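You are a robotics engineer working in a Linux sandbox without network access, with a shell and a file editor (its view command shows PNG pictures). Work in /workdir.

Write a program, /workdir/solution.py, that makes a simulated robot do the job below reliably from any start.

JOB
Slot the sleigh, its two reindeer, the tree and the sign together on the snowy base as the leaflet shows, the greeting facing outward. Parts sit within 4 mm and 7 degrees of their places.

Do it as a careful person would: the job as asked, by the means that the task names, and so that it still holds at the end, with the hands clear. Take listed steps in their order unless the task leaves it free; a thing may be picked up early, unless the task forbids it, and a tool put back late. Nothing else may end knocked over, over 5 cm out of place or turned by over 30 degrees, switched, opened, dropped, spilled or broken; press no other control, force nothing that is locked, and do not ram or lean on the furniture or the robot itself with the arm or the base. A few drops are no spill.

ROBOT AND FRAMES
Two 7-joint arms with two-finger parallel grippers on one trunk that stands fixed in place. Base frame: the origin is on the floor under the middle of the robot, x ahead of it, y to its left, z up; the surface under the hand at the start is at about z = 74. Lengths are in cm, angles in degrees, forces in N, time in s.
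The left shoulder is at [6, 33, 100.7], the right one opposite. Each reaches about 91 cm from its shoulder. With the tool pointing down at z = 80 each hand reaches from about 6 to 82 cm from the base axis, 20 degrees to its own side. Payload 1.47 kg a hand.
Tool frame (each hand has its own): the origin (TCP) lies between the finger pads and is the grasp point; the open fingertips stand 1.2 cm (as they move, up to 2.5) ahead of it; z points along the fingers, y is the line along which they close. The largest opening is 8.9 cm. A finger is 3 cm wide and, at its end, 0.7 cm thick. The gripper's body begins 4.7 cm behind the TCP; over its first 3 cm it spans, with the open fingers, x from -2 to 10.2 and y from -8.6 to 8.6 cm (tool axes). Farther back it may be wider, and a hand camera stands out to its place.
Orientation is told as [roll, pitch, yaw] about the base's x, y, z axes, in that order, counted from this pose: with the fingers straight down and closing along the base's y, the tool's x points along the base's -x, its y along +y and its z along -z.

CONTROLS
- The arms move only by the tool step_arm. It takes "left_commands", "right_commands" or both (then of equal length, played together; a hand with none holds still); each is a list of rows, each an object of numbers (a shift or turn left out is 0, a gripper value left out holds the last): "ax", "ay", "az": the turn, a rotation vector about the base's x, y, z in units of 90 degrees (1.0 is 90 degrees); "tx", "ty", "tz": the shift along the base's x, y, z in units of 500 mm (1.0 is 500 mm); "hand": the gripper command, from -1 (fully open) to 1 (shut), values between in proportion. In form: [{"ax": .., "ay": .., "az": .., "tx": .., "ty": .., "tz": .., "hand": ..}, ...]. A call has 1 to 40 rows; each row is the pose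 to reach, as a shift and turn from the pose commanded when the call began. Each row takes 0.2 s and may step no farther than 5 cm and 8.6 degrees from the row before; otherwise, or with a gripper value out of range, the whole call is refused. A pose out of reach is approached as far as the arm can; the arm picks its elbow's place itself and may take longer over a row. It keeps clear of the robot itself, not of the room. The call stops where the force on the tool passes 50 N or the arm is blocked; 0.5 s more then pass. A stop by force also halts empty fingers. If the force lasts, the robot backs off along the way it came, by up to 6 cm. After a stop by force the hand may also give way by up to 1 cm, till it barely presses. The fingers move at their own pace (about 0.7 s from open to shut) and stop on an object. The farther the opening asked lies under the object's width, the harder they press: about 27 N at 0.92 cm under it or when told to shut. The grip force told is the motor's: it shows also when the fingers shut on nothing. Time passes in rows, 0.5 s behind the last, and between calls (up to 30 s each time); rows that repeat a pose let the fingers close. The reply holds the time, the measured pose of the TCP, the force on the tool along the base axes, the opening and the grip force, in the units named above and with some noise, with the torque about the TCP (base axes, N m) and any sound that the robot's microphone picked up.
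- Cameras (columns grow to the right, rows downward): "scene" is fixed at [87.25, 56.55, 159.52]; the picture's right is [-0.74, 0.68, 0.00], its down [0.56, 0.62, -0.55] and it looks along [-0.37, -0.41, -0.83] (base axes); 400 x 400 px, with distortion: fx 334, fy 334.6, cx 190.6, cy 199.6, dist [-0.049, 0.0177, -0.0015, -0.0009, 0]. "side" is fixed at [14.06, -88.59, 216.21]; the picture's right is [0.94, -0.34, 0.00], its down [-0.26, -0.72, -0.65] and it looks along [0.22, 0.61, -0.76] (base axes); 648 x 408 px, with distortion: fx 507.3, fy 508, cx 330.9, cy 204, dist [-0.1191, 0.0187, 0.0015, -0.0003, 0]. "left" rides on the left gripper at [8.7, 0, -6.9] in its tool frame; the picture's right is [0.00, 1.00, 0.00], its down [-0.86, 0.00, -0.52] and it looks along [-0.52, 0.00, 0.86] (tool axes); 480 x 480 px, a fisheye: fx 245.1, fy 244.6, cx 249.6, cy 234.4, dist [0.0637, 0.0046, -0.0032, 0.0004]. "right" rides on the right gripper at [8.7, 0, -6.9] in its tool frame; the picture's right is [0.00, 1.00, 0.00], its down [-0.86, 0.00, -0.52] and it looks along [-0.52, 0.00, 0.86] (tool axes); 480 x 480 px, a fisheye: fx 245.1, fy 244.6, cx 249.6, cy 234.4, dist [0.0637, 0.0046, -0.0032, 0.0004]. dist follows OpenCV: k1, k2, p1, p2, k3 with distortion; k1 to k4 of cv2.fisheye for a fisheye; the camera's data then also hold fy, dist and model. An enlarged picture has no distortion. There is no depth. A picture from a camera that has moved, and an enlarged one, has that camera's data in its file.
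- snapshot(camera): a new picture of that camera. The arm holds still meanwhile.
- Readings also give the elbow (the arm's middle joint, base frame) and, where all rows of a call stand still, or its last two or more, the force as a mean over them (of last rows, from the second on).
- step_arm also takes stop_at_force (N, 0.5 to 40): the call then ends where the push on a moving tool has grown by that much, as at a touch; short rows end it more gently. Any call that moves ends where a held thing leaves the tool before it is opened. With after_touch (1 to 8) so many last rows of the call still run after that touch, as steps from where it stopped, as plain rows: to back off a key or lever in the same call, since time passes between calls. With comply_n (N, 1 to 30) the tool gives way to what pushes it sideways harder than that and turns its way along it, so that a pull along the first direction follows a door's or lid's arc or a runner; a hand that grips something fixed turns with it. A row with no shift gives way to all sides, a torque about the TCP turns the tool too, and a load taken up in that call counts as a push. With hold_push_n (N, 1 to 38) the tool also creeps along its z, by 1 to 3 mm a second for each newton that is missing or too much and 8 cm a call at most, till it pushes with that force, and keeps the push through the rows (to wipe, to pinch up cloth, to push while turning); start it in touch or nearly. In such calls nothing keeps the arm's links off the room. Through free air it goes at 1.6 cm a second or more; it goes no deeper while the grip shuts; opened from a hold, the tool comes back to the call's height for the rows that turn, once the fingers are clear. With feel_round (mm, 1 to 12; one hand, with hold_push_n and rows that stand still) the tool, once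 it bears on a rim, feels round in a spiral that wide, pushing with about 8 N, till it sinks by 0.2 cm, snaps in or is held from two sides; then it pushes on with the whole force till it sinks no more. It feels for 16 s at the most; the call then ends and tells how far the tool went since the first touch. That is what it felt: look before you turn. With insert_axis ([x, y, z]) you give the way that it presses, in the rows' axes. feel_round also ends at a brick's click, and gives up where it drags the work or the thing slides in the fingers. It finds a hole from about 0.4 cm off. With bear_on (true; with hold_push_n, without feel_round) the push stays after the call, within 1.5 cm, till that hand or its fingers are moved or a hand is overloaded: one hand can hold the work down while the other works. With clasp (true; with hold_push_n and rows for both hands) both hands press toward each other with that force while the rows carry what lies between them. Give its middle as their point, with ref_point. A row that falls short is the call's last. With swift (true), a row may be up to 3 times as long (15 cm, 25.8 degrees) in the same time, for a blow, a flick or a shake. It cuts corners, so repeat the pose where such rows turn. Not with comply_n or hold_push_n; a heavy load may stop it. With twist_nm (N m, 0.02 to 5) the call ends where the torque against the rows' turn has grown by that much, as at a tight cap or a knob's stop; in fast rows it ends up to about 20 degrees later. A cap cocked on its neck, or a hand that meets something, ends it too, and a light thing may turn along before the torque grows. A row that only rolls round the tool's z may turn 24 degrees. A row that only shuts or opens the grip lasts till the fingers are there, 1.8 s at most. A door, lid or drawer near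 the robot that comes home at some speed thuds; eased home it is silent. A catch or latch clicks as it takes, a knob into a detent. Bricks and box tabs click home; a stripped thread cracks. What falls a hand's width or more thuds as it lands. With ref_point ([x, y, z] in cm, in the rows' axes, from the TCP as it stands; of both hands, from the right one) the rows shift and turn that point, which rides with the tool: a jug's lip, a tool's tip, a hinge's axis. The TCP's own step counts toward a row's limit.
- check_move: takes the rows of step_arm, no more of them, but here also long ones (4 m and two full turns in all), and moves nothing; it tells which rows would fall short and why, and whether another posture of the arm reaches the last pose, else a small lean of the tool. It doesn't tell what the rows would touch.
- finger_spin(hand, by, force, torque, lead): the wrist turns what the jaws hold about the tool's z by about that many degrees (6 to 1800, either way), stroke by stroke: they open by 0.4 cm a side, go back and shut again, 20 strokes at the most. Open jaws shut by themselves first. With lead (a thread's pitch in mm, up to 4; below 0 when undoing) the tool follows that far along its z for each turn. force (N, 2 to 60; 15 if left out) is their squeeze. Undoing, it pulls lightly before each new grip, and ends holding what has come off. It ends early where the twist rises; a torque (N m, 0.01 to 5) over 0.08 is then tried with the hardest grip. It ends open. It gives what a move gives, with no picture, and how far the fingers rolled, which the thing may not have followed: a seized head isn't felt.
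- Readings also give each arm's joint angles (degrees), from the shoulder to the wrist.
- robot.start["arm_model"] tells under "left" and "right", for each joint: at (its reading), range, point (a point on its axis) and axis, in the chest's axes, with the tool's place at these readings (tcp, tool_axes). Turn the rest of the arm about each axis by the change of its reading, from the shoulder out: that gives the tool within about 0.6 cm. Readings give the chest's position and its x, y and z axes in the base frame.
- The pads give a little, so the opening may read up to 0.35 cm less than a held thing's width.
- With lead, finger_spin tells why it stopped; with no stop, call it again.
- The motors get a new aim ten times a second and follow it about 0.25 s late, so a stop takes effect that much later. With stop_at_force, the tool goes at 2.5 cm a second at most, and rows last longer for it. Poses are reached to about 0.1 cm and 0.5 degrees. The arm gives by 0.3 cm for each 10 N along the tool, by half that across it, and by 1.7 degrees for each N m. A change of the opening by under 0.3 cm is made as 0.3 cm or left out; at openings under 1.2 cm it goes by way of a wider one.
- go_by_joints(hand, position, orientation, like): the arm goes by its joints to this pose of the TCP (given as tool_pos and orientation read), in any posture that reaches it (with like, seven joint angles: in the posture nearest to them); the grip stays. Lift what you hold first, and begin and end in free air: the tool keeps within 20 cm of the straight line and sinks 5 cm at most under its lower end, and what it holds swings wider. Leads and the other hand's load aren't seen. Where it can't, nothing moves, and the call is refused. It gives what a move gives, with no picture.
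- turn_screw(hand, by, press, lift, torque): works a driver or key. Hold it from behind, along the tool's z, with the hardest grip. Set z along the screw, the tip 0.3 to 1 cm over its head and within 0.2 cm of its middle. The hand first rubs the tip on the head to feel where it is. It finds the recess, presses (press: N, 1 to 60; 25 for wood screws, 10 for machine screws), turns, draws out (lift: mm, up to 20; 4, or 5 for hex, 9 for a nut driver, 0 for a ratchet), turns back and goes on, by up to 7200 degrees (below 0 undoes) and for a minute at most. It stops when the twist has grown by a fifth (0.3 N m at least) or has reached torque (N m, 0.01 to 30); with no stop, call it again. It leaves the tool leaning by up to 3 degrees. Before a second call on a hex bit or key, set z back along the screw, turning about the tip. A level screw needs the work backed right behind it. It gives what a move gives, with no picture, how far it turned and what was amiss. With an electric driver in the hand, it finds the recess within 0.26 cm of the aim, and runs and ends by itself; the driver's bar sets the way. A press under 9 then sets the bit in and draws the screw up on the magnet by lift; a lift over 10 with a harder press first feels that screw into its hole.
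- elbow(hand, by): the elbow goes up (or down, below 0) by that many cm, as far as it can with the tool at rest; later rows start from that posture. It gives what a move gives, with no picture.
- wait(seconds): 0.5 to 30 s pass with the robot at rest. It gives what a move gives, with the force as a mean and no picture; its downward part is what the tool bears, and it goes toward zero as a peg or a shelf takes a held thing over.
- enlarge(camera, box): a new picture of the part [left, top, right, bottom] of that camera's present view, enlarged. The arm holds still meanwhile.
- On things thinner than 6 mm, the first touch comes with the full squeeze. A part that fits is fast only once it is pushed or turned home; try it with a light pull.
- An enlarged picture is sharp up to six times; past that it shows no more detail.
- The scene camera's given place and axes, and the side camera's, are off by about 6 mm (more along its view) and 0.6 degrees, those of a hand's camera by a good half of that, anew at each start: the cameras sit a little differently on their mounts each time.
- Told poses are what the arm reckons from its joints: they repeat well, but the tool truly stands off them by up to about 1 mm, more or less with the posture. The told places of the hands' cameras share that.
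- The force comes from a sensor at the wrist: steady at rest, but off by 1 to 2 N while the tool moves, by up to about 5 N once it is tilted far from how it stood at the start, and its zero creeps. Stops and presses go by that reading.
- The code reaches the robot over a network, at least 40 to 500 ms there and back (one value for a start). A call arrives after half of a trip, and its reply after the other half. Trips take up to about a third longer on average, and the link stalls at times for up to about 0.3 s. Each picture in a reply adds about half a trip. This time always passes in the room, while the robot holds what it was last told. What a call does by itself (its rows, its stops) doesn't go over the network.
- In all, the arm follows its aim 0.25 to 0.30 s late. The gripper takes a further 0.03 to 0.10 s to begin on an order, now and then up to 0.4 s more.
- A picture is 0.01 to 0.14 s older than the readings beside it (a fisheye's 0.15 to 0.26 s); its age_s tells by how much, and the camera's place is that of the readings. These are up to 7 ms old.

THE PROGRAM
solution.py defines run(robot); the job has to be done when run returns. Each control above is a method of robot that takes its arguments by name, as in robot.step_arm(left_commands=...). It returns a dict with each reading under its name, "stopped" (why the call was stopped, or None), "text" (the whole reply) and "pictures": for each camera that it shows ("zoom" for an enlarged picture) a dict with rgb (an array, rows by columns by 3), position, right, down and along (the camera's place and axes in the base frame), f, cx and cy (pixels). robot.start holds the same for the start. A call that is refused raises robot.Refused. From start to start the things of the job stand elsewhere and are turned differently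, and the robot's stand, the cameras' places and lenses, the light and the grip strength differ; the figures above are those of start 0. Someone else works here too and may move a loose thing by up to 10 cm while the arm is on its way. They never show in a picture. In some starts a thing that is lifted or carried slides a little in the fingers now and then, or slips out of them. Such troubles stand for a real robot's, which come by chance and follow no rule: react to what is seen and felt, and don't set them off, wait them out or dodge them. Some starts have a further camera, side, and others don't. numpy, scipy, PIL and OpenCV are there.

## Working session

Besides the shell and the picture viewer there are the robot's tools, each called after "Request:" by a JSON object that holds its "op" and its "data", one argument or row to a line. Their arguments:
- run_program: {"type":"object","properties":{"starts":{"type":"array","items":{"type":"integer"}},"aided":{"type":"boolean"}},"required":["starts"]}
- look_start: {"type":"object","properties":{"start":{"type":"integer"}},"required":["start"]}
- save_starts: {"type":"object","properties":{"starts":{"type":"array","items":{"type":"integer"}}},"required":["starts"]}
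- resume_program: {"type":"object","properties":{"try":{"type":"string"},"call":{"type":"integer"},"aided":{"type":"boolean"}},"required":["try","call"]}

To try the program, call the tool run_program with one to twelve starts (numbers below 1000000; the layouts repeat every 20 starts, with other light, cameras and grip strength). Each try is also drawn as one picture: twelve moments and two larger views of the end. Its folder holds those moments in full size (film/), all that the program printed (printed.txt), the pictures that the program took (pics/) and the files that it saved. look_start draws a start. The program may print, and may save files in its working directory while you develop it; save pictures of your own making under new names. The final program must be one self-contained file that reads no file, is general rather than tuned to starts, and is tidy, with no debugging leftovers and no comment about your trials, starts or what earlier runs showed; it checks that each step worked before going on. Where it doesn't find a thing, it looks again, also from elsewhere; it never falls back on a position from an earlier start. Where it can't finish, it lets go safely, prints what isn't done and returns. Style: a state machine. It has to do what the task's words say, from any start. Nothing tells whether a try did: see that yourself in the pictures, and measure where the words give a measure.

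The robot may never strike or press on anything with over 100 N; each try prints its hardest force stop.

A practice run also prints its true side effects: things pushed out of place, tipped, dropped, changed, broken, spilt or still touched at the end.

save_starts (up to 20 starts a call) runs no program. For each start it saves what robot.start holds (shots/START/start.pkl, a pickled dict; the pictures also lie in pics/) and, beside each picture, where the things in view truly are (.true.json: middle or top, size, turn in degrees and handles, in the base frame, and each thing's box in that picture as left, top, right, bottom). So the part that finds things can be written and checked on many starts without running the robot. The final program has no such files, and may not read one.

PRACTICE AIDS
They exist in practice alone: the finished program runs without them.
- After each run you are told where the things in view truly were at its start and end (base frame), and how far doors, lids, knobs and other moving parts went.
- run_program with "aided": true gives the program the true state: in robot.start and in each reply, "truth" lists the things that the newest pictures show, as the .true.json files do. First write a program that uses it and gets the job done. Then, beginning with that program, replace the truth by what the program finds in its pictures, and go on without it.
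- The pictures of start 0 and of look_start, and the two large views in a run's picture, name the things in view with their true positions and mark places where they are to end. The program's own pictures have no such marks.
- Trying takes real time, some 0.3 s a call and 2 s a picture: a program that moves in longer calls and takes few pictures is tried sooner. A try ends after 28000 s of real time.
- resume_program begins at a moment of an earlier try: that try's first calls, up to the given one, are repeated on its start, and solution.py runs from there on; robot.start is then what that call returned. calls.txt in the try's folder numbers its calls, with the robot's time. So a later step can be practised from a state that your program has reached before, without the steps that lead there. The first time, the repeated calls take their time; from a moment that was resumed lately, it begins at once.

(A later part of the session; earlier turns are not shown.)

```bash
cd /workdir; cat src/c_arm.py; cat dev/footer.py; cat dev/h_drop.py; cat dev/ed.py
```

```text
# ------------------------------------------------------------------ the arms

FULL_OPENING, PLATE_OPENING = 8.88, 1.3
SHOULDER = np.array([6, 33, 0])
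WRIST_BACK, WRIST_OFFSET, ARM_LENGTH = 24.7, 7.6, 64.8
PARKING = (34, 50, 101, -90)
EASY_POSTURE = [0, 0, 0, 110, 0, 75, 60]


class Trouble(Exception):
    """A step did not work."""


class Dropped(Trouble):
    """The part has left the fingers."""


def tool_at(position, yaw, tilt=(0, 0)):
    """The tool pointing down at this yaw, then tilted about the x and y of the base frame."""
    return pose(position, (*tilt, 0)) @ flat(0, 0, 0, yaw) @ DOWN


def tilt_of(T):
    return angle_between(T[..., :3, 2], -UP)


def yaw_and_tilt(T):
    tilt = unit(np.cross(-UP, T[:3, 2])) * tilt_of(T)
    return yaw_of(pose(turn=-tilt) @ T @ DOWN), tilt[:2]


def difference(T, start):
    """The shift and the turn, along the base axes, that lead from start to T."""
    return T[:3, 3] - start[:3, 3], turn_of(T @ inv(start))


def bridged(start, poses):
    """The poses, with more between them wherever a step is too long for one row."""
    rows = []
    for T in poses:
        shift, turn = difference(T, start)
        count = int(max(np.linalg.norm(shift) / 4.9, np.linalg.norm(turn) / 8.5)) + 1
        rows += [pose(start[:3, 3] + a * shift, a * turn) @ pose(-start[:3, 3]) @ start for a in np.arange(1, count) / count]
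        rows.append(T)
        start = T
    return rows


def gap_to_line(points, a, b):
    """How near, seen from above, these points come to the line from a to b."""
    points, way = np.atleast_2d(points)[:, :2] - a[:2], b[:2] - a[:2]
    along = np.clip(points @ way / (way @ way + 1e-9), 0, 1)
    return np.linalg.norm(points - along[:, None] * way, axis=1).min()


class Arm:
    """One arm with its gripper and camera. A held part has the arm as its parent."""

    def __init__(self, rig, side):
        self.rig, self.side = rig, side
        self.sign = 1 if side == 'left' else -1
        self.shoulder = SHOULDER * [1, self.sign, 1] + rig.robot.start['chest position']
        self.lens = Lens(rig.robot.start['pictures'][side])
        self.mount_error = np.eye(4)
        self.held, self.held_width = None, 0.
        self.read(rig.robot.start)
        self.aim = self.pose

    def read(self, reply):
        readings = {key[len(self.side) + 1:]: value for key, value in reply.items() if key.startswith(self.side)}
        if 'tool_pos' not in readings:
            return
        self.width, self.joints = readings['width'], np.array(readings['joint angles'])
        turn = Rotation.from_euler('xyz', readings['orientation'], degrees=True).as_rotvec(degrees=True)
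        self.body = Body('hand', hand_solids(self.rounded_width), 2)
        self.body.local = pose(readings['tool_pos'], turn) @ DOWN

    @property
    def pose(self):
        return self.body.pose

    @property
    def rounded_width(self):
        return round(float(np.clip(self.width, 0, FULL_OPENING)), 1)

    @property
    def other(self):
        return self.rig.arms['right' if self.side == 'left' else 'left']

    @property
    def is_wound(self):
        """Whether the empty arm has got into a posture with joints near their ends."""
        return self.held is None and (abs(self.joints[[0, 1, 2, 4]]) > [115, 90, 115, 115]).any()

    def on_own_side(self, x, y, z, yaw):
        """A pose given for the left arm, mirrored for the right one."""
        return tool_at((x, self.sign * y, z), self.sign * yaw)

    # -- what it can reach; T may be a stack of poses

    def span(self, T):
        """The line from the shoulder to the wrist."""
        return T[..., :3, 3] - WRIST_BACK * T[..., :3, 2] - self.shoulder

    def slack(self, T):
        """By how much the arm is longer than this pose needs."""
        along, across = (self.span(T) * T[..., :3, 2]).sum(-1), np.cross(self.span(T), T[..., :3, 2])
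        return ARM_LENGTH - np.hypot(along, np.linalg.norm(across, axis=-1) - WRIST_OFFSET)

    def forearm(self, T):
        """About how the forearm points, along the tool's axes, with the elbow up."""
        span = self.span(T)
        bend = np.sqrt(np.maximum(ARM_LENGTH ** 2 - (span ** 2).sum(-1, keepdims=True), 1))
        way = unit(span - bend * unit(np.cross(np.cross(span, UP), span)))
        return np.einsum('...i,...ij->j...', way, T[..., :3, :3])

    def roll_at(self, T):
        """About where the last joint stands at this pose; its range ends short of half a turn."""
        x, y, _ = self.forearm(T)
        return wrap(180 - self.sign * np.degrees(np.arctan2(y, -x)))

    def strain(self, T):
        """A cost for a last joint near its ends, a straight wrist, and an arm that is stretched, folded or drawn in."""
        span, slack = self.span(T), self.slack(T)
        excesses = [np.maximum(abs(self.roll_at(T)) - 125, 0) ** 2 / 200, 25 * (self.forearm(T)[2] - .85), .3 * (1.5 - slack),
                    .4 * (slack - 41), .5 * (20 - np.hypot(span[..., 0], span[..., 1])), .6 * (4 - span[..., 0])]
        return np.maximum(excesses, 0).sum(0)

    def leaned(self, T, slack=1.):
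        """The pose with the wrist leaned toward the shoulder as far as it takes to reach it with this slack."""
        axis = unit(np.cross(T[:3, 3] - self.shoulder, UP))
        out = T.copy()
        for angle in np.arange(.5, 45, .5):
            if self.slack(out) >= slack:
                break
            out[:3, :3] = pose(turn=axis * angle)[:3, :3] @ T[:3, :3]
        return out

    def hang(self, poses):
        """How far, at most, the hand and its load hang below the TCP at these poses."""
        points = np.vstack([hand_points(self.rounded_width), hand_points(PLATE_OPENING)])
        if self.held is not None:
            points = np.vstack([points, apply(self.held.local, self.held.rim)])
        return -(points @ np.array(poses)[:, 2, :3].T).min()

    def clear_height(self, T):
        """The height of the TCP at which the hand and its load pass over everything on the way to T."""
        top = max(self.rig.obstacles(self.held)[:, 2].max(), TABLE_Z + 11)
        return top + self.hang([self.pose] + self.line(self.pose, T, self.joints[6])) + 2

    # -- moving

    def step(self, rows, end=None, **options):
        """Plays the rows, which lead to the given end. Returns why they stopped early, or None.

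        Rows count from the commanded pose, which is kept as aim; readings only nudge that.
        """
        stopped = self.rig.call('step_arm', **{self.side + '_commands': rows}, **options)['stopped']
        if stopped or 'hold_push_n' in options:
            self.aim = self.pose
        elif end is not None:
            shift, turn = difference(self.pose, end)
            gain = .12 if np.linalg.norm(shift) < .4 and np.linalg.norm(turn) < 2 else 1
            self.aim = pose(end[:3, 3] + gain * shift, gain * turn) @ pose(-end[:3, 3]) @ end
        self.rig.check_loads()
        return stopped

    def follow(self, poses, opening=None, **options):
        """Goes through the poses, one to a row. Returns why it stopped early, or None."""
        while poses:
            poses, rows = bridged(self.aim, poses), []
            for T in poses[:40]:
                shift, turn = difference(T, self.aim)
                if np.linalg.norm(turn) > 160:
                    break
                rows.append(dict(zip(('tx', 'ty', 'tz', 'ax', 'ay', 'az'), map(float, np.r_[shift / 50, turn / 90]))))
            if opening is not None:
                rows[0]['hand'] = float(1 - 2 * opening / FULL_OPENING)
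            stopped = self.step(rows, poses[len(rows) - 1], **options)
            if stopped:
                return stopped
            poses = poses[len(rows):]
        return None

    def line(self, start, end, roll=None, pace=4.0):
        """Rows along the straight line; from this roll they turn the way that keeps the last joint in range."""
        (yaw, tilt), (end_yaw, end_tilt) = yaw_and_tilt(start), yaw_and_tilt(end)
        shift, spin = end[:3, 3] - start[:3, 3], wrap(end_yaw - yaw)

        def at(share):
            return self.leaned(tool_at(start[:3, 3] + share * shift, yaw + share * spin, tilt + share * (end_tilt - tilt)))

        if roll is not None:
            rolls = self.roll_at(np.array([at(share) for share in np.linspace(0, 1, 16)]))
            spin -= 360 * self.sign * round((roll + wrap(np.diff(np.r_[roll, rolls])).sum()) / 360)
        count = int(max(np.linalg.norm(shift) * 8 / pace, abs(spin), np.linalg.norm(end_tilt - tilt), 1))
        fine = [at(share) for share in np.arange(1, count + 1) / count]
        sizes = [max(np.linalg.norm(d) / pace, np.linalg.norm(w) / 7) for d, w in map(difference, fine, [start] + fine)]
        done = np.cumsum(sizes)
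        rows = int(np.ceil(done[-1] * 1.15 + 1))
        marks = done[-1] * (np.arange(1, rows) - .5) / max(rows - 1, 1)
        return [fine[k] for k in np.searchsorted(done, marks)] + [fine[-1]]

    @staticmethod
    def must(stopped):
        if stopped:
            raise Trouble(stopped)

    def move(self, T, pace=3.0, **options):
        """A short straight move. Returns why it stopped early, or None."""
        return self.follow(self.line(self.pose, T, pace=pace), **options)

    def go(self, poses, opening=None):
        """Follows the poses, slowly and feeling its way if they may come near a leaflet."""
        wary = self.rig.overhang(np.array(poses)).max() > 0
        return self.follow(poses, opening, **({'stop_at_force': 10} if wary else {}))

    def travel(self, T, opening=None):
        """Goes up to a height that clears everything, across, and down to T."""
        if self.is_wound:
            self.unwind()
        self.other.make_way(self.pose[:3, 3], T[:3, 3])
        self.fly(T, opening)

    def fly(self, T, opening=None):
        start, clear = self.pose, self.clear_height(T)
        up, over, poses = start, at_height(T, max(T[2, 3], clear)), []
        if clear > start[2, 3] + .3:
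            up = at_height(start, clear)
            poses = self.line(start, up, pace=3)
            if opening is not None:
                self.must(self.go(poses))
                poses = []
        poses += self.line(up, over, self.joints[6])
        if over[2, 3] > T[2, 3] + .3:
            poses += self.line(over, T, pace=3)
        self.must(self.go(poses + poses[-1:], opening))
        shift, turn = difference(poses[-1], self.pose)
        if np.linalg.norm(shift) > 1.5 or np.linalg.norm(turn) > 4:
            raise Trouble('the ' + self.side + ' arm did not get there')

    def park(self):
        parking = self.on_own_side(*PARKING)
        if self.is_wound:
            self.unwind()
        elif np.linalg.norm(self.pose[:3, 3] - parking[:3, 3]) > 3:
            self.fly(parking)

    def make_way(self, start, end):
        """Parks the arm if the other hand would come near it on this line."""
        hand = apply(self.pose, [[0, 0, 0], [0, 0, -WRIST_BACK]])
        if self.held is None and gap_to_line(hand, start, end) < min(20, gap_to_line(hand, start, start) - 1):
            self.park()

    def unwind(self):
        """Parks the arm in a posture that leaves all its joints room to turn."""
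        parking = self.on_own_side(*PARKING)
        height = max(self.clear_height(parking) + 6, parking[2, 3])
        if self.pose[2, 3] < height - 3:
            self.move(at_height(self.pose, height))
        orientation = Rotation.from_matrix((parking @ DOWN)[:3, :3]).as_euler('xyz', degrees=True)
        try:
            self.rig.call('go_by_joints', hand=self.side, position=at_height(parking, height)[:3, 3].tolist(),
                          orientation=orientation.tolist(), like=EASY_POSTURE)
            self.aim = self.pose
        except Trouble:
            self.fly(parking)

    def grip(self, opening):
        self.step([{'hand': float(1 - 2 * opening / FULL_OPENING)}])

    def take(self, part, grasp):
        """Notes that the pads hold the part, which they have drawn into line with this grasp."""
        error = inv(self.pose) @ part.pose @ grasp
        if isinstance(part.parent, Arm):
            part.parent.held = None
        part.attach(self, pose(error[:3, 3] * [1, 0, 1], turn_of(error) * [0, 1, 0]) @ inv(grasp))
        self.held, self.held_width, part.shelved = part, self.width, False

    # -- looking

    def view(self, picture):
        return View(picture, self, self.pose, [arm.body for arm in self.rig.arms.values()])

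    def snapshot(self):
        return self.view(self.rig.call('snapshot', camera=self.side)['pictures'][self.side])

    def look(self, point, size=290):
        """An enlarged picture of so many of the fisheye's pixels round this point."""
        pixel = self.lens.pixels(apply(inv(self.pose @ CAMERA_MOUNT @ self.mount_error), point))
        middle = np.clip(pixel, size / 2, 480 - size / 2)
        box = [int(value) for value in np.r_[middle - size / 2, middle + size / 2]]
        return self.view(self.rig.call('enlarge', camera=self.side, box=box)['pictures']['zoom'])


class Rig:
    """The robot, its two arms, and the things that it knows of."""

    def __init__(self, robot):
        self.robot = robot
        self.arms = {side: Arm(self, side) for side in ('left', 'right')}
        self.base = make_base()
        self.racks = {side: make_rack(side) for side in self.arms}
        self.slabs = [self.base, *self.racks.values()]
        self.edge, self.far = 30.0, 75.0
        self.parts = []
        for kind, side, home, goal, mates in LEAFLET:
            self.parts.append(Part(kind, self.racks[side], home, goal, [self.parts[k] for k in mates]))

    def call(self, control, **arguments):
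        try:
            reply = getattr(self.robot, control)(**arguments)
        except self.robot.Refused as refusal:
            raise Trouble(str(refusal)) from refusal
        for arm in self.arms.values():
            arm.read(reply)
        return reply

    def check_loads(self):
        for arm in self.arms.values():
            if arm.held is not None and arm.width < max(arm.held_width / 2, arm.held_width - .7):
                part, arm.held = arm.held, None
                part.lose()
                raise Dropped('the ' + part.name + ' slipped out')

    def group(self, slab):
        """The base or a rack with the parts that stand or lie on it."""
        return [slab] + [part for part in self.parts if part.parent is slab]

    @property
    def scene(self):
        """All bodies whose places are known."""
        return [body for body in self.slabs + self.parts
                if body.local is not None and (not isinstance(body.parent, Body) or body.parent.local is not None)]

    def obstacles(self, *but):
        """Points all over the parts."""
        parts = [body for body in self.scene if isinstance(body, Part) and body not in but]
        return np.vstack([apply(part.pose, part.surface) for part in parts] + [[0, 0, TABLE_Z]])

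    def ground(self, points, margin=0.):
        """The height of the table, the base or a rack under each point."""
        return np.max([slab.heights(points, margin) for slab in self.slabs], 0)

    def overhang(self, T, free=0):
        """How far the hand, at these poses, reaches into the space behind the work, where leaflets lean back.

        That space begins at the base's far end, or farther off where the table is known to be free.
        """
        x, _, z = np.moveaxis(T[..., :3, :3] @ HOUSING.T + T[..., :3, 3:], -2, 0)
        return np.maximum((x - .53 * (z - TABLE_Z)).max(-1) - max(self.far, free), 0)


# ---- development aids
import pickle, sys, time, traceback
np.set_printoptions(precision=2, suppress=True, linewidth=220)
_log = open('log.txt', 'w'); _S = dict(t=0, n=0, job=None, calls=0)
def log(*a): print('%6.1f' % _S['t'], *a, file=_log, flush=True)
def _par(b): return None if b.parent is None else getattr(b.parent, 'name', None) or b.parent.side
_view = Arm.view
def view(self, picture):
    v = _view(self, picture); _S['n'] += 1; v.n = _S['n']; v.rgb = picture['rgb']; g = self.rig
    p = {k: w for k, w in picture.items() if k != 'rgb'}; p['png'] = cv2.imencode('.png', picture['rgb'])[1]
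    v.rec = dict(truth=_S.get('truth'), pic=p, side=self.side, t=_S['t'], state=_S.get('state'), part=_S.get('part'),
                 arms={s: (a.pose, a.width, a.mount_error) for s, a in g.arms.items()}, edge=g.edge, far=g.far,
                 bodies=[(_par(b), b.local) for b in (g.base, *g.racks.values(), *g.parts)], goals=[p.goal for p in g.parts])
    pickle.dump(v.rec, open('v%03d.pkl' % v.n, 'wb'))
    return v
Arm.view = view
_fit = fit
def fit(views, targets, scene, place, priors, spans=None, reach=4):
    t = time.process_time(); m = _fit(views, targets, scene, place, priors, spans, reach)
    log('   fit', sys._getframe(1).f_code.co_name, [v.n for v in views], targets[0].name, 'x', m.x, 'sp', m.spread, 'share %.2f' % m.share(), m.count(), 'sup', m.support)
    return m
_call = Rig.call
def call(self, control, **kw):
    _S['calls'] += 1
    if _S['calls'] > _S.get('cap', 1000): raise SystemExit('call cap')
    try: r = _call(self, control, **kw)
    except Trouble as e: log('REFUSED', control, e); raise
    _S['t'] = r.get('t', _S['t'])
    if control not in ('snapshot', 'enlarge'):
        side = kw.get('hand') or ('left' if 'left_commands' in kw else 'right'); a = self.arms[side]; j = _S['job']; extra = ''
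        if a.held is not None and j.plan.goal is not None and _S.get('state') in ('aim', 'insert', 'feel'):
            e = inv(self.base.pose @ j.plan.goal) @ a.held.pose; extra = 'err %s %s' % ((10 * e[:3, 3]).round(1), turn_of(e).round(1))
        txt = [l.replace('the force on the tool changed by as much as was asked', 'FORCE')[:70] for l in r['text'].split('\n') if not l.startswith(('left', 'right', 'chest', 't:'))]
        log('  ', side, len(kw.get(side + '_commands', [])) or control, {k: v for k, v in kw.items() if k in ('stop_at_force', 'feel_round')} or '', a.pose[:3, 3], 'tilt %d' % tilt_of(a.pose), 'j', a.joints.round().astype(int), 'r%d' % a.roll_at(a.pose), 'w', a.width, 'F', np.array(r[side + '_wrist_force']), extra, txt or '')
    if 'truth' in r and control in ('snapshot', 'enlarge'):
        _S['truth'] = r['truth']['things'] if isinstance(r['truth'], dict) else r['truth']
    return r
Rig.call = call
def _true(p):
    c = [t for t in _S.get('truth') or [] if p.name.rstrip('s') in t['name']]
    if c and p.local is not None:
        t = min(c, key=lambda t: np.linalg.norm(t['centre'] - p.centre)); z = apply(p.pose, p.rim)[:, 2]
        log('   TRUE', p.name, ((t['centre'] - p.centre) @ p.pose[:3, :3]).round(1), t['centre'], t['yaw'], t['tilt'], t['foot_top_z'], 'model %.1f %.1f' % (z.min(), z.max()))
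def _dump(j):
    g = j.rig; ix = lambda p: None if p is None else g.parts.index(p)
    pl = lambda p: p and (p.arm.side, *p[1:])
    return dict(bodies=[(_par(b), b.local) for b in g.slabs + g.parts], drawn=[s.drawn for s in g.slabs], edge=g.edge, far=g.far,
                parts=[(p.goal, p.shelved, p.last_pose) for p in g.parts], mounts={s: (a.mount_error, a.held_width, a.aim) for s, a in g.arms.items()},
                todo=[ix(p) for p in j.todo], part=ix(j.part), sighted=ix(j.sighted), plan=pl(j.plan), meeting=pl(j.meeting), lean=j.lean, catches=j.catches)
_states = {}
def _wrap(name, f):
    def g(self, *a):
        _S['job'] = self; _S['state'] = name; _S['part'] = self.part and self.rig.parts.index(self.part); t0 = time.process_time()
        log(name.upper(), self.part and (self.part.name, _S['part']), '#%d' % _S['calls'])
        if name in ('choose', 'carry', 'meet', 'aim'):
            _states[_S['calls'], name] = _dump(self); pickle.dump(_states, open('states.pkl', 'wb'))
        try: return f(self, *a)
        except Trouble as e: log('TROUBLE', e); raise
        except Exception: log('CRASH', traceback.format_exc()); raise
        finally:
            if time.process_time() - t0 > 4: log('   cpu %.0f s' % (time.process_time() - t0))
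            if name in ('carry', 'aim', 'gauge', 'check', 'seek', 'meet', 'hand_over', 'approach') and self.part: _true(self.part)
            if name == 'choose' and self.part and self.plan and not self.part.shelved and self.sighted is self.part:
                T = self.part.pose @ self.plan.grasp
                log('   plan', self.plan.arm.side, 'w %.2f' % self.plan.width, 'direct' if self.plan.goal is not None else 'relay', 'at', self.plan.grasp[:3, 3], 'z', self.plan.grasp[:3, 2], 'y', self.plan.grasp[:3, 1], 'tilt %d' % tilt_of(T))
            if name == 'seek' and self.part.local is not None:
                p = self.part; log('   found', p.centre, 'slope %d' % np.degrees(np.arccos(min(1, abs(p.pose[2, :3] @ p.normal)))), 'up', p.pose[:3, 2], 'on', _par(p))
            if name in ('calibrate',): log('mounts', [np.r_[a.mount_error[:3, 3], turn_of(a.mount_error)] for a in self.rig.arms.values()])
            if name in ('survey', 'draw_base', 'draw_rack', 'calibrate', 'restore'): log('slabs', [b.local is not None and np.r_[b.pose[:3, 3], yaw_of(b.pose)] for b in self.rig.slabs], self.rig.edge)
    g.__name__ = name
    return g
_HELPERS = ('run', 'places', 'rack_excess', 'base_is_far', 'post_watcher', 'tries', 'redo')
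def _wrap_all():
    for _n, _f in list(vars(Job).items()):
        if callable(_f) and _n not in _HELPERS and not _n.startswith('_'): setattr(Job, _n, _wrap(_n, _f))
# practice harness: lets parts fall on the way, to exercise the recovery
_travel = Arm.travel; _H = dict(done=set())
_S['cap'] = 1500
_ODDS = [.3, .3, .2, .2, .5, .25, .25, .1, .1, .1, .1, .4, .4, .5, .5, .6, .6, .6, .7]
def _htravel(self, T, opening=None):
    if 'rng' not in _H:
        st = self.rig.robot.start; _H['rng'] = np.random.default_rng(int(st['pictures']['left']['rgb'].astype(int).sum()) % 100000)
        _H['set'] = {k for k in range(19) if _H['rng'].random() < _ODDS[k]}; log('DROPSET', _H['set'])
    if self.held is not None and _S.get('state') == 'carry' and _S['part'] in _H['set'] - _H['done']:
        _H['done'].add(_S['part']); a = _H['rng'].uniform(-.15, 1.0)
        self.other.make_way(self.pose[:3, 3], T[:3, 3])
        up = at_height(self.pose, self.clear_height(T)); rows = self.line(self.pose, up, pace=3); over = self.line(up, at_height(T, up[2, 3]), self.joints[6])
        self.follow(rows[:max(1, int(len(rows) * (1 + a / .15)))] if a < 0 else rows + over[:int(a * len(over)) + 1])
        w = self.held_width; self.grip(w + 1); self.grip(0)
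    return _travel(self, T, opening)
Arm.travel = _htravel
_choose = Job.choose
def _hchoose(self):
    if 'flip' not in _H and 'rng' in _H:
        _H['flip'] = _H['rng'].random() < .6; s = self.rig.parts[18]; log('FLIP', _H['flip'])
        if _H['flip']: s.local = s.home = s.home @ flat(0, 0, 0, 180)
    nxt = _choose(self); p = self.part
    if nxt == self.approach and not p.shelved and not self.tries(self.tow) and abs(p.pose[2, :3] @ p.normal) > .75 and _H['rng'].random() < .5:
        log('FORCED tow'); return self.tow
    return nxt
Job.choose = _hchoose
def sub(p,a,b,n=1):
    p='/workdir/'+({'a':'src/a_model.py','b':'src/b_vision.py','c':'src/c_arm.py','d':'src/d_plan.py','e':'src/e_find.py','f':'src/f_job.py'}.get(p,p))
    s=open(p).read(); assert s.count(a)>=1,(p,a); assert n==0 or s.count(a)==n,(p,a,s.count(a)); open(p,'w').write(s.replace(a,b))
```

```bash
cd /workdir; for d in runs/02[0-5]_*; do echo $d; awk '/INSPECT/{f=1} /CHOOSE/{f=0} f&&/sits_right/&&(/body/||/antlers/)' $d/log.txt 2>/dev/null | sed -e 's/.*\] \(body\|antlers\) x/\1/' -e 's/sp \[.*share/share/' -e 's/sup.*//' | head -4; done; cat dev/sum.py | head -40
```

```text
runs/020_start34
body [ 0.02  0.01 -0.    0.24 -0.29  0.47] share 0.94 457 
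body [ 0.01 -0.01  0.01 -0.16 -0.17 -0.34] share 0.96 454 
antlers [-0.   -0.   -0.04 -0.67  0.15  0.18] share 0.88 365 
antlers [ 0.04 -0.03  0.01 -0.56 -0.16 -0.14] share 0.87 240 
runs/020_start35
body [-0.   -0.01  0.   -0.21 -0.24  0.29] share 0.96 709 
body [ 0.24  0.02  0.03 -0.81  2.39 -0.36] share 0.94 647 
antlers [-0.   -0.04  0.01 -0.19  0.23 -0.7 ] share 0.84 982 
antlers [-0.01  0.35 -0.11 -2.79  0.01 -0.44] share 0.91 1021 
runs/020_start36
body [ 0.22  0.02 -0.    0.52  2.4   0.02] share 0.90 604 
body [-0.02  0.    0.02  0.36  0.21  0.2 ] share 0.96 606 
antlers [ 0.    0.31 -0.08 -2.5   0.4  -0.09] share 0.99 343 
antlers [ 0.01 -0.02 -0.   -0.29  0.41  0.04] share 0.96 393 
runs/020_start37
body [ 0.01  0.01  0.    0.29 -0.24  0.32] share 0.93 699 
body [ 0.02 -0.    0.02  0.04 -0.29 -0.01] share 0.97 698 
antlers [-0.02 -0.03  0.   -0.05  0.38  0.  ] share 0.94 989 
antlers [-0.01 -0.02  0.   -0.17  0.01  0.07] share 0.93 989 
runs/021_start38
body [0.25 0.03 0.03 0.06 1.99 0.17] share 0.91 492 
body [-0.01  0.    0.01  0.02 -0.35  0.11] share 0.98 440 
antlers [ 0.03 -0.34 -0.08  2.81 -0.02  0.12] share 0.90 287 
antlers [ 0.01  0.05 -0.01  0.3  -0.08  0.29] share 0.97 327 
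runs/021_start39
body [ 0.01  0.    0.    0.02 -0.33 -0.03] share 0.96 648 
body [ 0.03 -0.    0.01 -0.54 -0.16 -0.19] share 0.96 691 
antlers [-0.01 -0.05  0.   -0.08  0.15  0.02] share 0.83 793 
antlers [ 0.01  0.   -0.   -0.41  0.07  0.11] share 0.76 1009 
runs/022_start41
body [-0.02 -0.02  0.01 -0.38 -0.4  -0.21] share 0.95 796 
body [ 0.01  0.    0.   -0.89 -0.84 -0.11] share 0.97 657 
antlers [ 0.01 -0.06  0.03 -0.01 -0.16  0.44] share 0.84 797 
runs/022_start42
body [ 0.03  0.03  0.    0.35 -0.35  0.53] share 0.94 676 
body [ 0.04 -0.02  0.01 -0.3  -0.13 -0.6 ] share 0.93 686 
antlers [0.03 0.02 0.02 0.19 0.02 0.58] share 0.89 937 
antlers [ 0.02 -0.    0.02 -0.13 -0.02  0.46] share 0.91 993 
runs/022_start44
body [-0.01 -0.01  0.02  0.17 -0.11 -0.04] share 0.98 539 
body [-0.01  0.01  0.02  0.09 -0.22 -0.2 ] share 0.99 429 
antlers [0.   0.01 0.03 0.05 0.18 0.32] share 0.94 233 
antlers [-0.02  0.01 -0.04 -0.3  -0.08 -0.08] share 0.87 223 
runs/022_start47
body [ 0.03 -0.01  0.   -0.35 -0.39  0.31] share 0.97 781 
body [ 0.03 -0.01  0.   -0.55 -0.02 -0.24] share 0.97 563 
antlers [ 0.03  0.02 -0.    0.1  -0.21 -0.1 ] share 0.84 885 
antlers [ 0.01 -0.01 -0.   -0.45 -0.22 -0.23] share 0.92 710 
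runs/023_start41
runs/024_start41
body [-0.01 -0.01  0.02 -0.39 -0.29 -0.51] share 0.95 800 
body [ 0.02  0.02  0.   -0.71 -0.39  0.2 ] share 0.94 576 
antlers [ 0.02 -0.02 -0.01 -0.04  0.17 -0.21] share 0.82 775 
antlers [-0.02 -0.01  0.02 -0.14  0.27  0.01] share 0.86 402 
runs/024_start49
body [ 0.04  0.01 -0.01  0.57 -0.41  0.3 ] share 0.93 712 
body [ 0.04 -0.01 -0.   -0.73 -0.6   0.19] share 0.91 694 
antlers [ 0.   -0.01  0.02 -0.08  0.32 -0.28] share 0.90 974 
antlers [-0.01 -0.04  0.03  0.09 -0.04 -0.38] share 0.92 992 
runs/024_start52
body [ 0.02 -0.01 -0.01 -0.55 -0.49  0.04] share 0.94 661 
body [ 0.03 -0.   -0.01 -0.2  -0.46  0.35] share 0.93 460 
runs/024_start53
body [-0.04 -0.01  0.04  0.58 -0.75 -0.04] share 0.94 639 
body [ 0.01  0.02  0.02  0.67 -0.12  0.39] share 0.99 445 
antlers [ 0.   -0.01 -0.04 -0.08  0.15 -0.12] share 0.90 335 
runs/025_start45
body [-0.02 -0.    0.   -0.74 -0.58 -0.09] share 0.96 505 
body [ 0.12  0.01  0.07 -0.19  0.49  0.  ] share 0.93 570 
antlers [-0.01  0.05 -0.01  0.65 -0.07  0.08] share 0.90 490 
antlers [-0.    0.16 -0.07 -1.68  0.24  0.08] share 0.91 458 
runs/025_start46
body [-0.05 -0.02  0.01  0.85 -0.73 -0.  ] share 0.97 582 
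body [ 0.02  0.02  0.02 -0.17 -0.39 -0.06] share 0.98 458 
antlers [-0.01  0.02 -0.01  0.13 -0.02 -0.37] share 0.85 333 
runs/025_start48
body [ 0.11 -0.05  0.03  0.26  0.3  -0.51] share 0.93 516 
body [-0.05  0.02  0.02 -0.19 -0.64 -0.09] share 0.98 535 
antlers [-0.02 -0.08  0.03  1.11  0.58  0.22] share 0.87 252 
runs/025_start50
body [ 0.22 -0.03  0.04  0.14  3.67  0.28] share 0.88 503 
body [ 0.23 -0.05  0.03 -0.64  3.77  0.01] share 0.86 411 
antlers [-0.03 -0.47 -0.12  6.02  0.22 -0.35] share 0.92 305 
antlers [-0.04 -0.45 -0.1   6.3  -0.44  0.28] share 0.90 346 
import sys,re,glob
AB=dict(APPROACH='a',GRIP='g',CARRY='c',AIM='m',INSERT='i',GAUGE='u',FEEL='F',RELEASE='r',CHECK='k',CHOOSE='')
verbose='-v' in sys.argv
for pat in [a for a in sys.argv[1:] if a!='-v']:
  for d in sorted(glob.glob(f'/workdir/runs/{pat}*')):
    out=[]; cur=None; L=open(d+'/log.txt').read().split('\n')
    for l in L:
        m=re.match(r"\s*([\d.]+) ([A-Z_]+) (None|\('([a-z ]+)', (\d+)\))",l)
        if m and m.group(2)!='TRUE':
            st=m.group(2)
            if st=='CHOOSE': continue
            key=m.group(5)
            if key!=cur or not out: out.append('\n  '*verbose+' | %s:'%((m.group(4) or '')[:5]+(key or ''))); cur=key
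            out[-1]+=AB.get(st,' '+st.lower()+' ')
        elif 'TROUBLE' in l or 'CRASH' in l or 'REFUSED' in l: out[-1]+='<%s>'%l[7:60]
        elif 'fit fit_slip' in l:
            x=[float(v) for v in re.search(r'x \[([^\]]*)\]',l).group(1).split()]; sh=float(re.search(r'share ([\d.]+)',l).group(1))
            if verbose or max(abs(x[0]),abs(x[1]),abs(x[2])/8)>.25 or sh<.66: out[-1]+='(%.2f %.2f %.1f s%.2f)'%(*x,sh)
        elif 'fit sits_right' in l:
            x=[float(v) for v in re.search(r'x \[([^\]]*)\]',l).group(1).split()]; sh=float(re.search(r'share ([\d.]+)',l).group(1))
            if verbose or max(map(abs,x[:3]))>.2 or max(map(abs,x[3:]))>3 or sh<.7: out[-1]+='[%s %s s%.2f]'%(re.search(r'\] ([a-z ]+) x',l).group(1)[:5],' '.join('%.2f'%v for v in x[:3])+' '+' '.join('%.1f'%v for v in x[3:]),sh)
        elif 'fit side_view' in l:
            sh=float(re.search(r'share ([\d.]+)',l).group(1))
            if sh<.6: out[-1]+='{side %.2f}'%sh
        elif ' plan ' in l: out[-1]+='{%s}'%' '.join(l.split()[2:6]+l.split()[-2:])
        elif ' found ' in l: out[-1]+='{%s}'%re.sub(r'up \[.*\] ','',' '.join(l.split()[2:]))
    s=''.join(out)
    if not verbose: s=re.sub(r' \| [a-z ]+\d+:agcmiurk(?= \|)','.',s)
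    print(d.split('/')[-1],s,'\n')
```

```bash
cd /workdir; for r in 020_start35 020_start36 021_start38; do echo == $r; grep -nE "DRAW_BASE|DRAW_RACK|RESTORE|INSPECT|sits_right.*(body|antlers)|CHECK \('(body|antlers)|fit aim.*\] body" runs/$r/log.txt | sed -e 's/sp \[.*share/share/' -e 's/sup.*//' | cut -c1-150; done
```

```text
== 020_start35
662: 734.5    fit aim [118] body x [-0.    0.03 -0.19] share 0.79 57 
675: 744.5 CHECK ('body', 11) #327
678: 744.5    fit sits_right [121, 122] body x [-0.03 -0.02  0.   -0.22 -0.59  0.05] share 0.98 499 
704: 769.5    fit aim [126] body x [-0.    0.04 -0.48] share 0.96 47 
717: 779.3 CHECK ('body', 12) #346
720: 779.3    fit sits_right [129, 130] body x [-0.01  0.   -0.01 -0.21 -0.49 -0.08] share 0.98 482 
748: 812.6    fit aim [134, 135] body x [-0.06  0.11] share 0.98 474 
759: 822.0 CHECK ('antlers', 13) #366
762: 822.0    fit sits_right [137, 138] antlers x [ 0.    0.   -0.04 -0.46  0.47 -0.26] share 0.96 398 
789: 843.3    fit aim [142, 143] body x [-0.06 -0.27] share 0.96 454 
800: 852.7 CHECK ('antlers', 14) #385
803: 852.7    fit sits_right [145, 146] antlers x [-0.01  0.06 -0.   -1.23  0.47  0.39] share 0.91 350 
1024:1068.2 INSPECT None #484
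1050:1112.4    fit sits_right [187, 188, 189, 190] body x [-0.   -0.01  0.   -0.21 -0.24  0.29] share 0.96 709 
1051:1112.4    fit sits_right [187, 188, 189, 190] body x [ 0.24  0.02  0.03 -0.81  2.39 -0.36] share 0.94 647 
1052:1112.4    fit sits_right [187, 188, 189, 190] antlers x [-0.   -0.04  0.01 -0.19  0.23 -0.7 ] share 0.84 982 
1053:1112.4    fit sits_right [187, 188, 189, 190] antlers x [-0.01  0.35 -0.11 -2.79  0.01 -0.44] share 0.91 1021 
1098:1169.0 CHECK ('antlers', 14) #517
1101:1169.0    fit sits_right [196, 197] antlers x [-0.    0.    0.   -0.28  0.    0.25] share 0.92 341 
1105:1169.0 INSPECT None #519
1132:1213.0    fit sits_right [199, 200, 201, 202] body x [ 0.   -0.01  0.   -0.14 -0.2   0.3 ] share 0.94 711 
1133:1213.0    fit sits_right [199, 200, 201, 202] body x [ 0.03  0.02  0.01 -0.64 -0.1  -0.68] share 0.95 683 
1134:1213.0    fit sits_right [199, 200, 201, 202] antlers x [ 0.01 -0.04  0.02 -0.11  0.12 -0.66] share 0.88 983 
1135:1213.0    fit sits_right [199, 200, 201, 202] antlers x [ 0.01 -0.01 -0.   -0.5   0.05 -0.07] share 0.91 942 
1141:1213.0 RESTORE None #534
== 020_start36
106: 114.7 DRAW_BASE ('wall', 1) #50
572: 539.3    fit aim [109] body x [-0.04  0.04  0.42] share 0.70 47 
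585: 549.6 CHECK ('body', 11) #276
588: 549.6    fit sits_right [112, 113] body x [-0.01  0.01  0.01  0.05 -0.46 -0.14] share 0.97 486 
614: 571.8    fit aim [117] body x [-0.04 -0.01  0.37] share 0.93 58 
627: 581.6 CHECK ('body', 12) #295
630: 581.6    fit sits_right [120, 121] body x [-0.03  0.02 -0.01  0.2  -0.57  0.19] share 0.95 466 
657: 607.2    fit aim [125, 126] body x [-0.02  0.  ] share 0.97 469 
668: 616.5 CHECK ('antlers', 13) #314
671: 616.5    fit sits_right [128, 129] antlers x [ 0.01  0.   -0.01 -0.22 -0.08 -0.12] share 0.88 429 
698: 638.6    fit aim [133, 134] body x [-0.03 -0.19] share 0.97 455 
709: 648.0 CHECK ('antlers', 14) #333
712: 648.0    fit sits_right [136, 137] antlers x [-0.01 -0.01  0.01 -0.06 -0.08  0.08] share 0.91 367 
908: 832.1 INSPECT None #423
934: 874.5    fit sits_right [174, 175, 176, 177] body x [ 0.22  0.02 -0.    0.52  2.4   0.02] share 0.90 604 
935: 874.5    fit sits_right [174, 175, 176, 177] body x [-0.02  0.    0.02  0.36  0.21  0.2 ] share 0.96 606 
936: 874.5    fit sits_right [174, 175, 176, 177] antlers x [ 0.    0.31 -0.08 -2.5   0.4  -0.09] share 0.99 343 
937: 874.5    fit sits_right [174, 175, 176, 177] antlers x [ 0.01 -0.02 -0.   -0.29  0.41  0.04] share 0.96 393 
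943: 874.5 RESTORE None #437
== 021_start38
692: 650.1    fit aim [125] body x [-0.01  0.01  0.1 ] share 0.94 49 
705: 659.5 CHECK ('body', 11) #317
708: 659.5    fit sits_right [128, 129] body x [ 0.    0.    0.   -0.06 -0.7   0.28] share 0.98 485 
734: 682.5    fit aim [133] body x [-0.01  0.    0.11] share 0.98 48 
747: 691.9 CHECK ('body', 12) #336
750: 691.9    fit sits_right [136, 137] body x [ 0.03  0.02 -0.04  0.42 -0.39  0.37] share 0.97 488 
777: 717.3    fit aim [141, 142] body x [-0.01 -0.16] share 0.97 485 
788: 726.4 CHECK ('antlers', 13) #355
791: 726.4    fit sits_right [144, 145] antlers x [ 0.02 -0.12 -0.06  1.65  0.26  0.32] share 0.92 481 
818: 749.4    fit aim [149, 150] body x [-0.04  0.04] share 0.97 483 
829: 758.5 CHECK ('antlers', 14) #374
832: 758.5    fit sits_right [152, 153] antlers x [-0.02  0.05 -0.03  0.28  0.05  0.37] share 0.92 451 
1038: 948.2 INSPECT None #467
1050: 954.2 INSPECT None #471
1076: 990.1    fit sits_right [193, 194, 195, 196] body x [0.25 0.03 0.03 0.06 1.99 0.17] share 0.91 492 
1077: 990.1    fit sits_right [193, 194, 195, 196] body x [-0.01  0.    0.01  0.02 -0.35  0.11] share 0.98 440 
1078: 990.1    fit sits_right [193, 194, 195, 196] antlers x [ 0.03 -0.34 -0.08  2.81 -0.02  0.12] share 0.90 287 
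1079: 990.1    fit sits_right [193, 194, 195, 196] antlers x [ 0.01  0.05 -0.01  0.3  -0.08  0.29] share 0.97 327 
1124:1041.6 CHECK ('antlers', 13) #504
1127:1041.6    fit sits_right [202, 203] antlers x [-0.01 -0.17 -0.07  1.82  0.35 -0.01] share 0.92 479 
1131:1041.6 INSPECT None #506
1158:1087.6    fit sits_right [205, 206, 207, 208] body x [0.13 0.03 0.03 0.26 0.86 0.04] share 0.95 487 
1159:1087.6    fit sits_right [205, 206, 207, 208] body x [-0.02 -0.01  0.01  0.07 -0.34  0.07] share 0.98 445 
1160:1087.6    fit sits_right [205, 206, 207, 208] antlers x [ 0.01 -0.16 -0.05  1.58 -0.1   0.07] share 0.94 408 
1161:1087.6    fit sits_right [205, 206, 207, 208] antlers x [-0.01  0.07 -0.    0.24 -0.05  0.34] share 0.96 411 
1167:1087.6 RESTORE None #521
```

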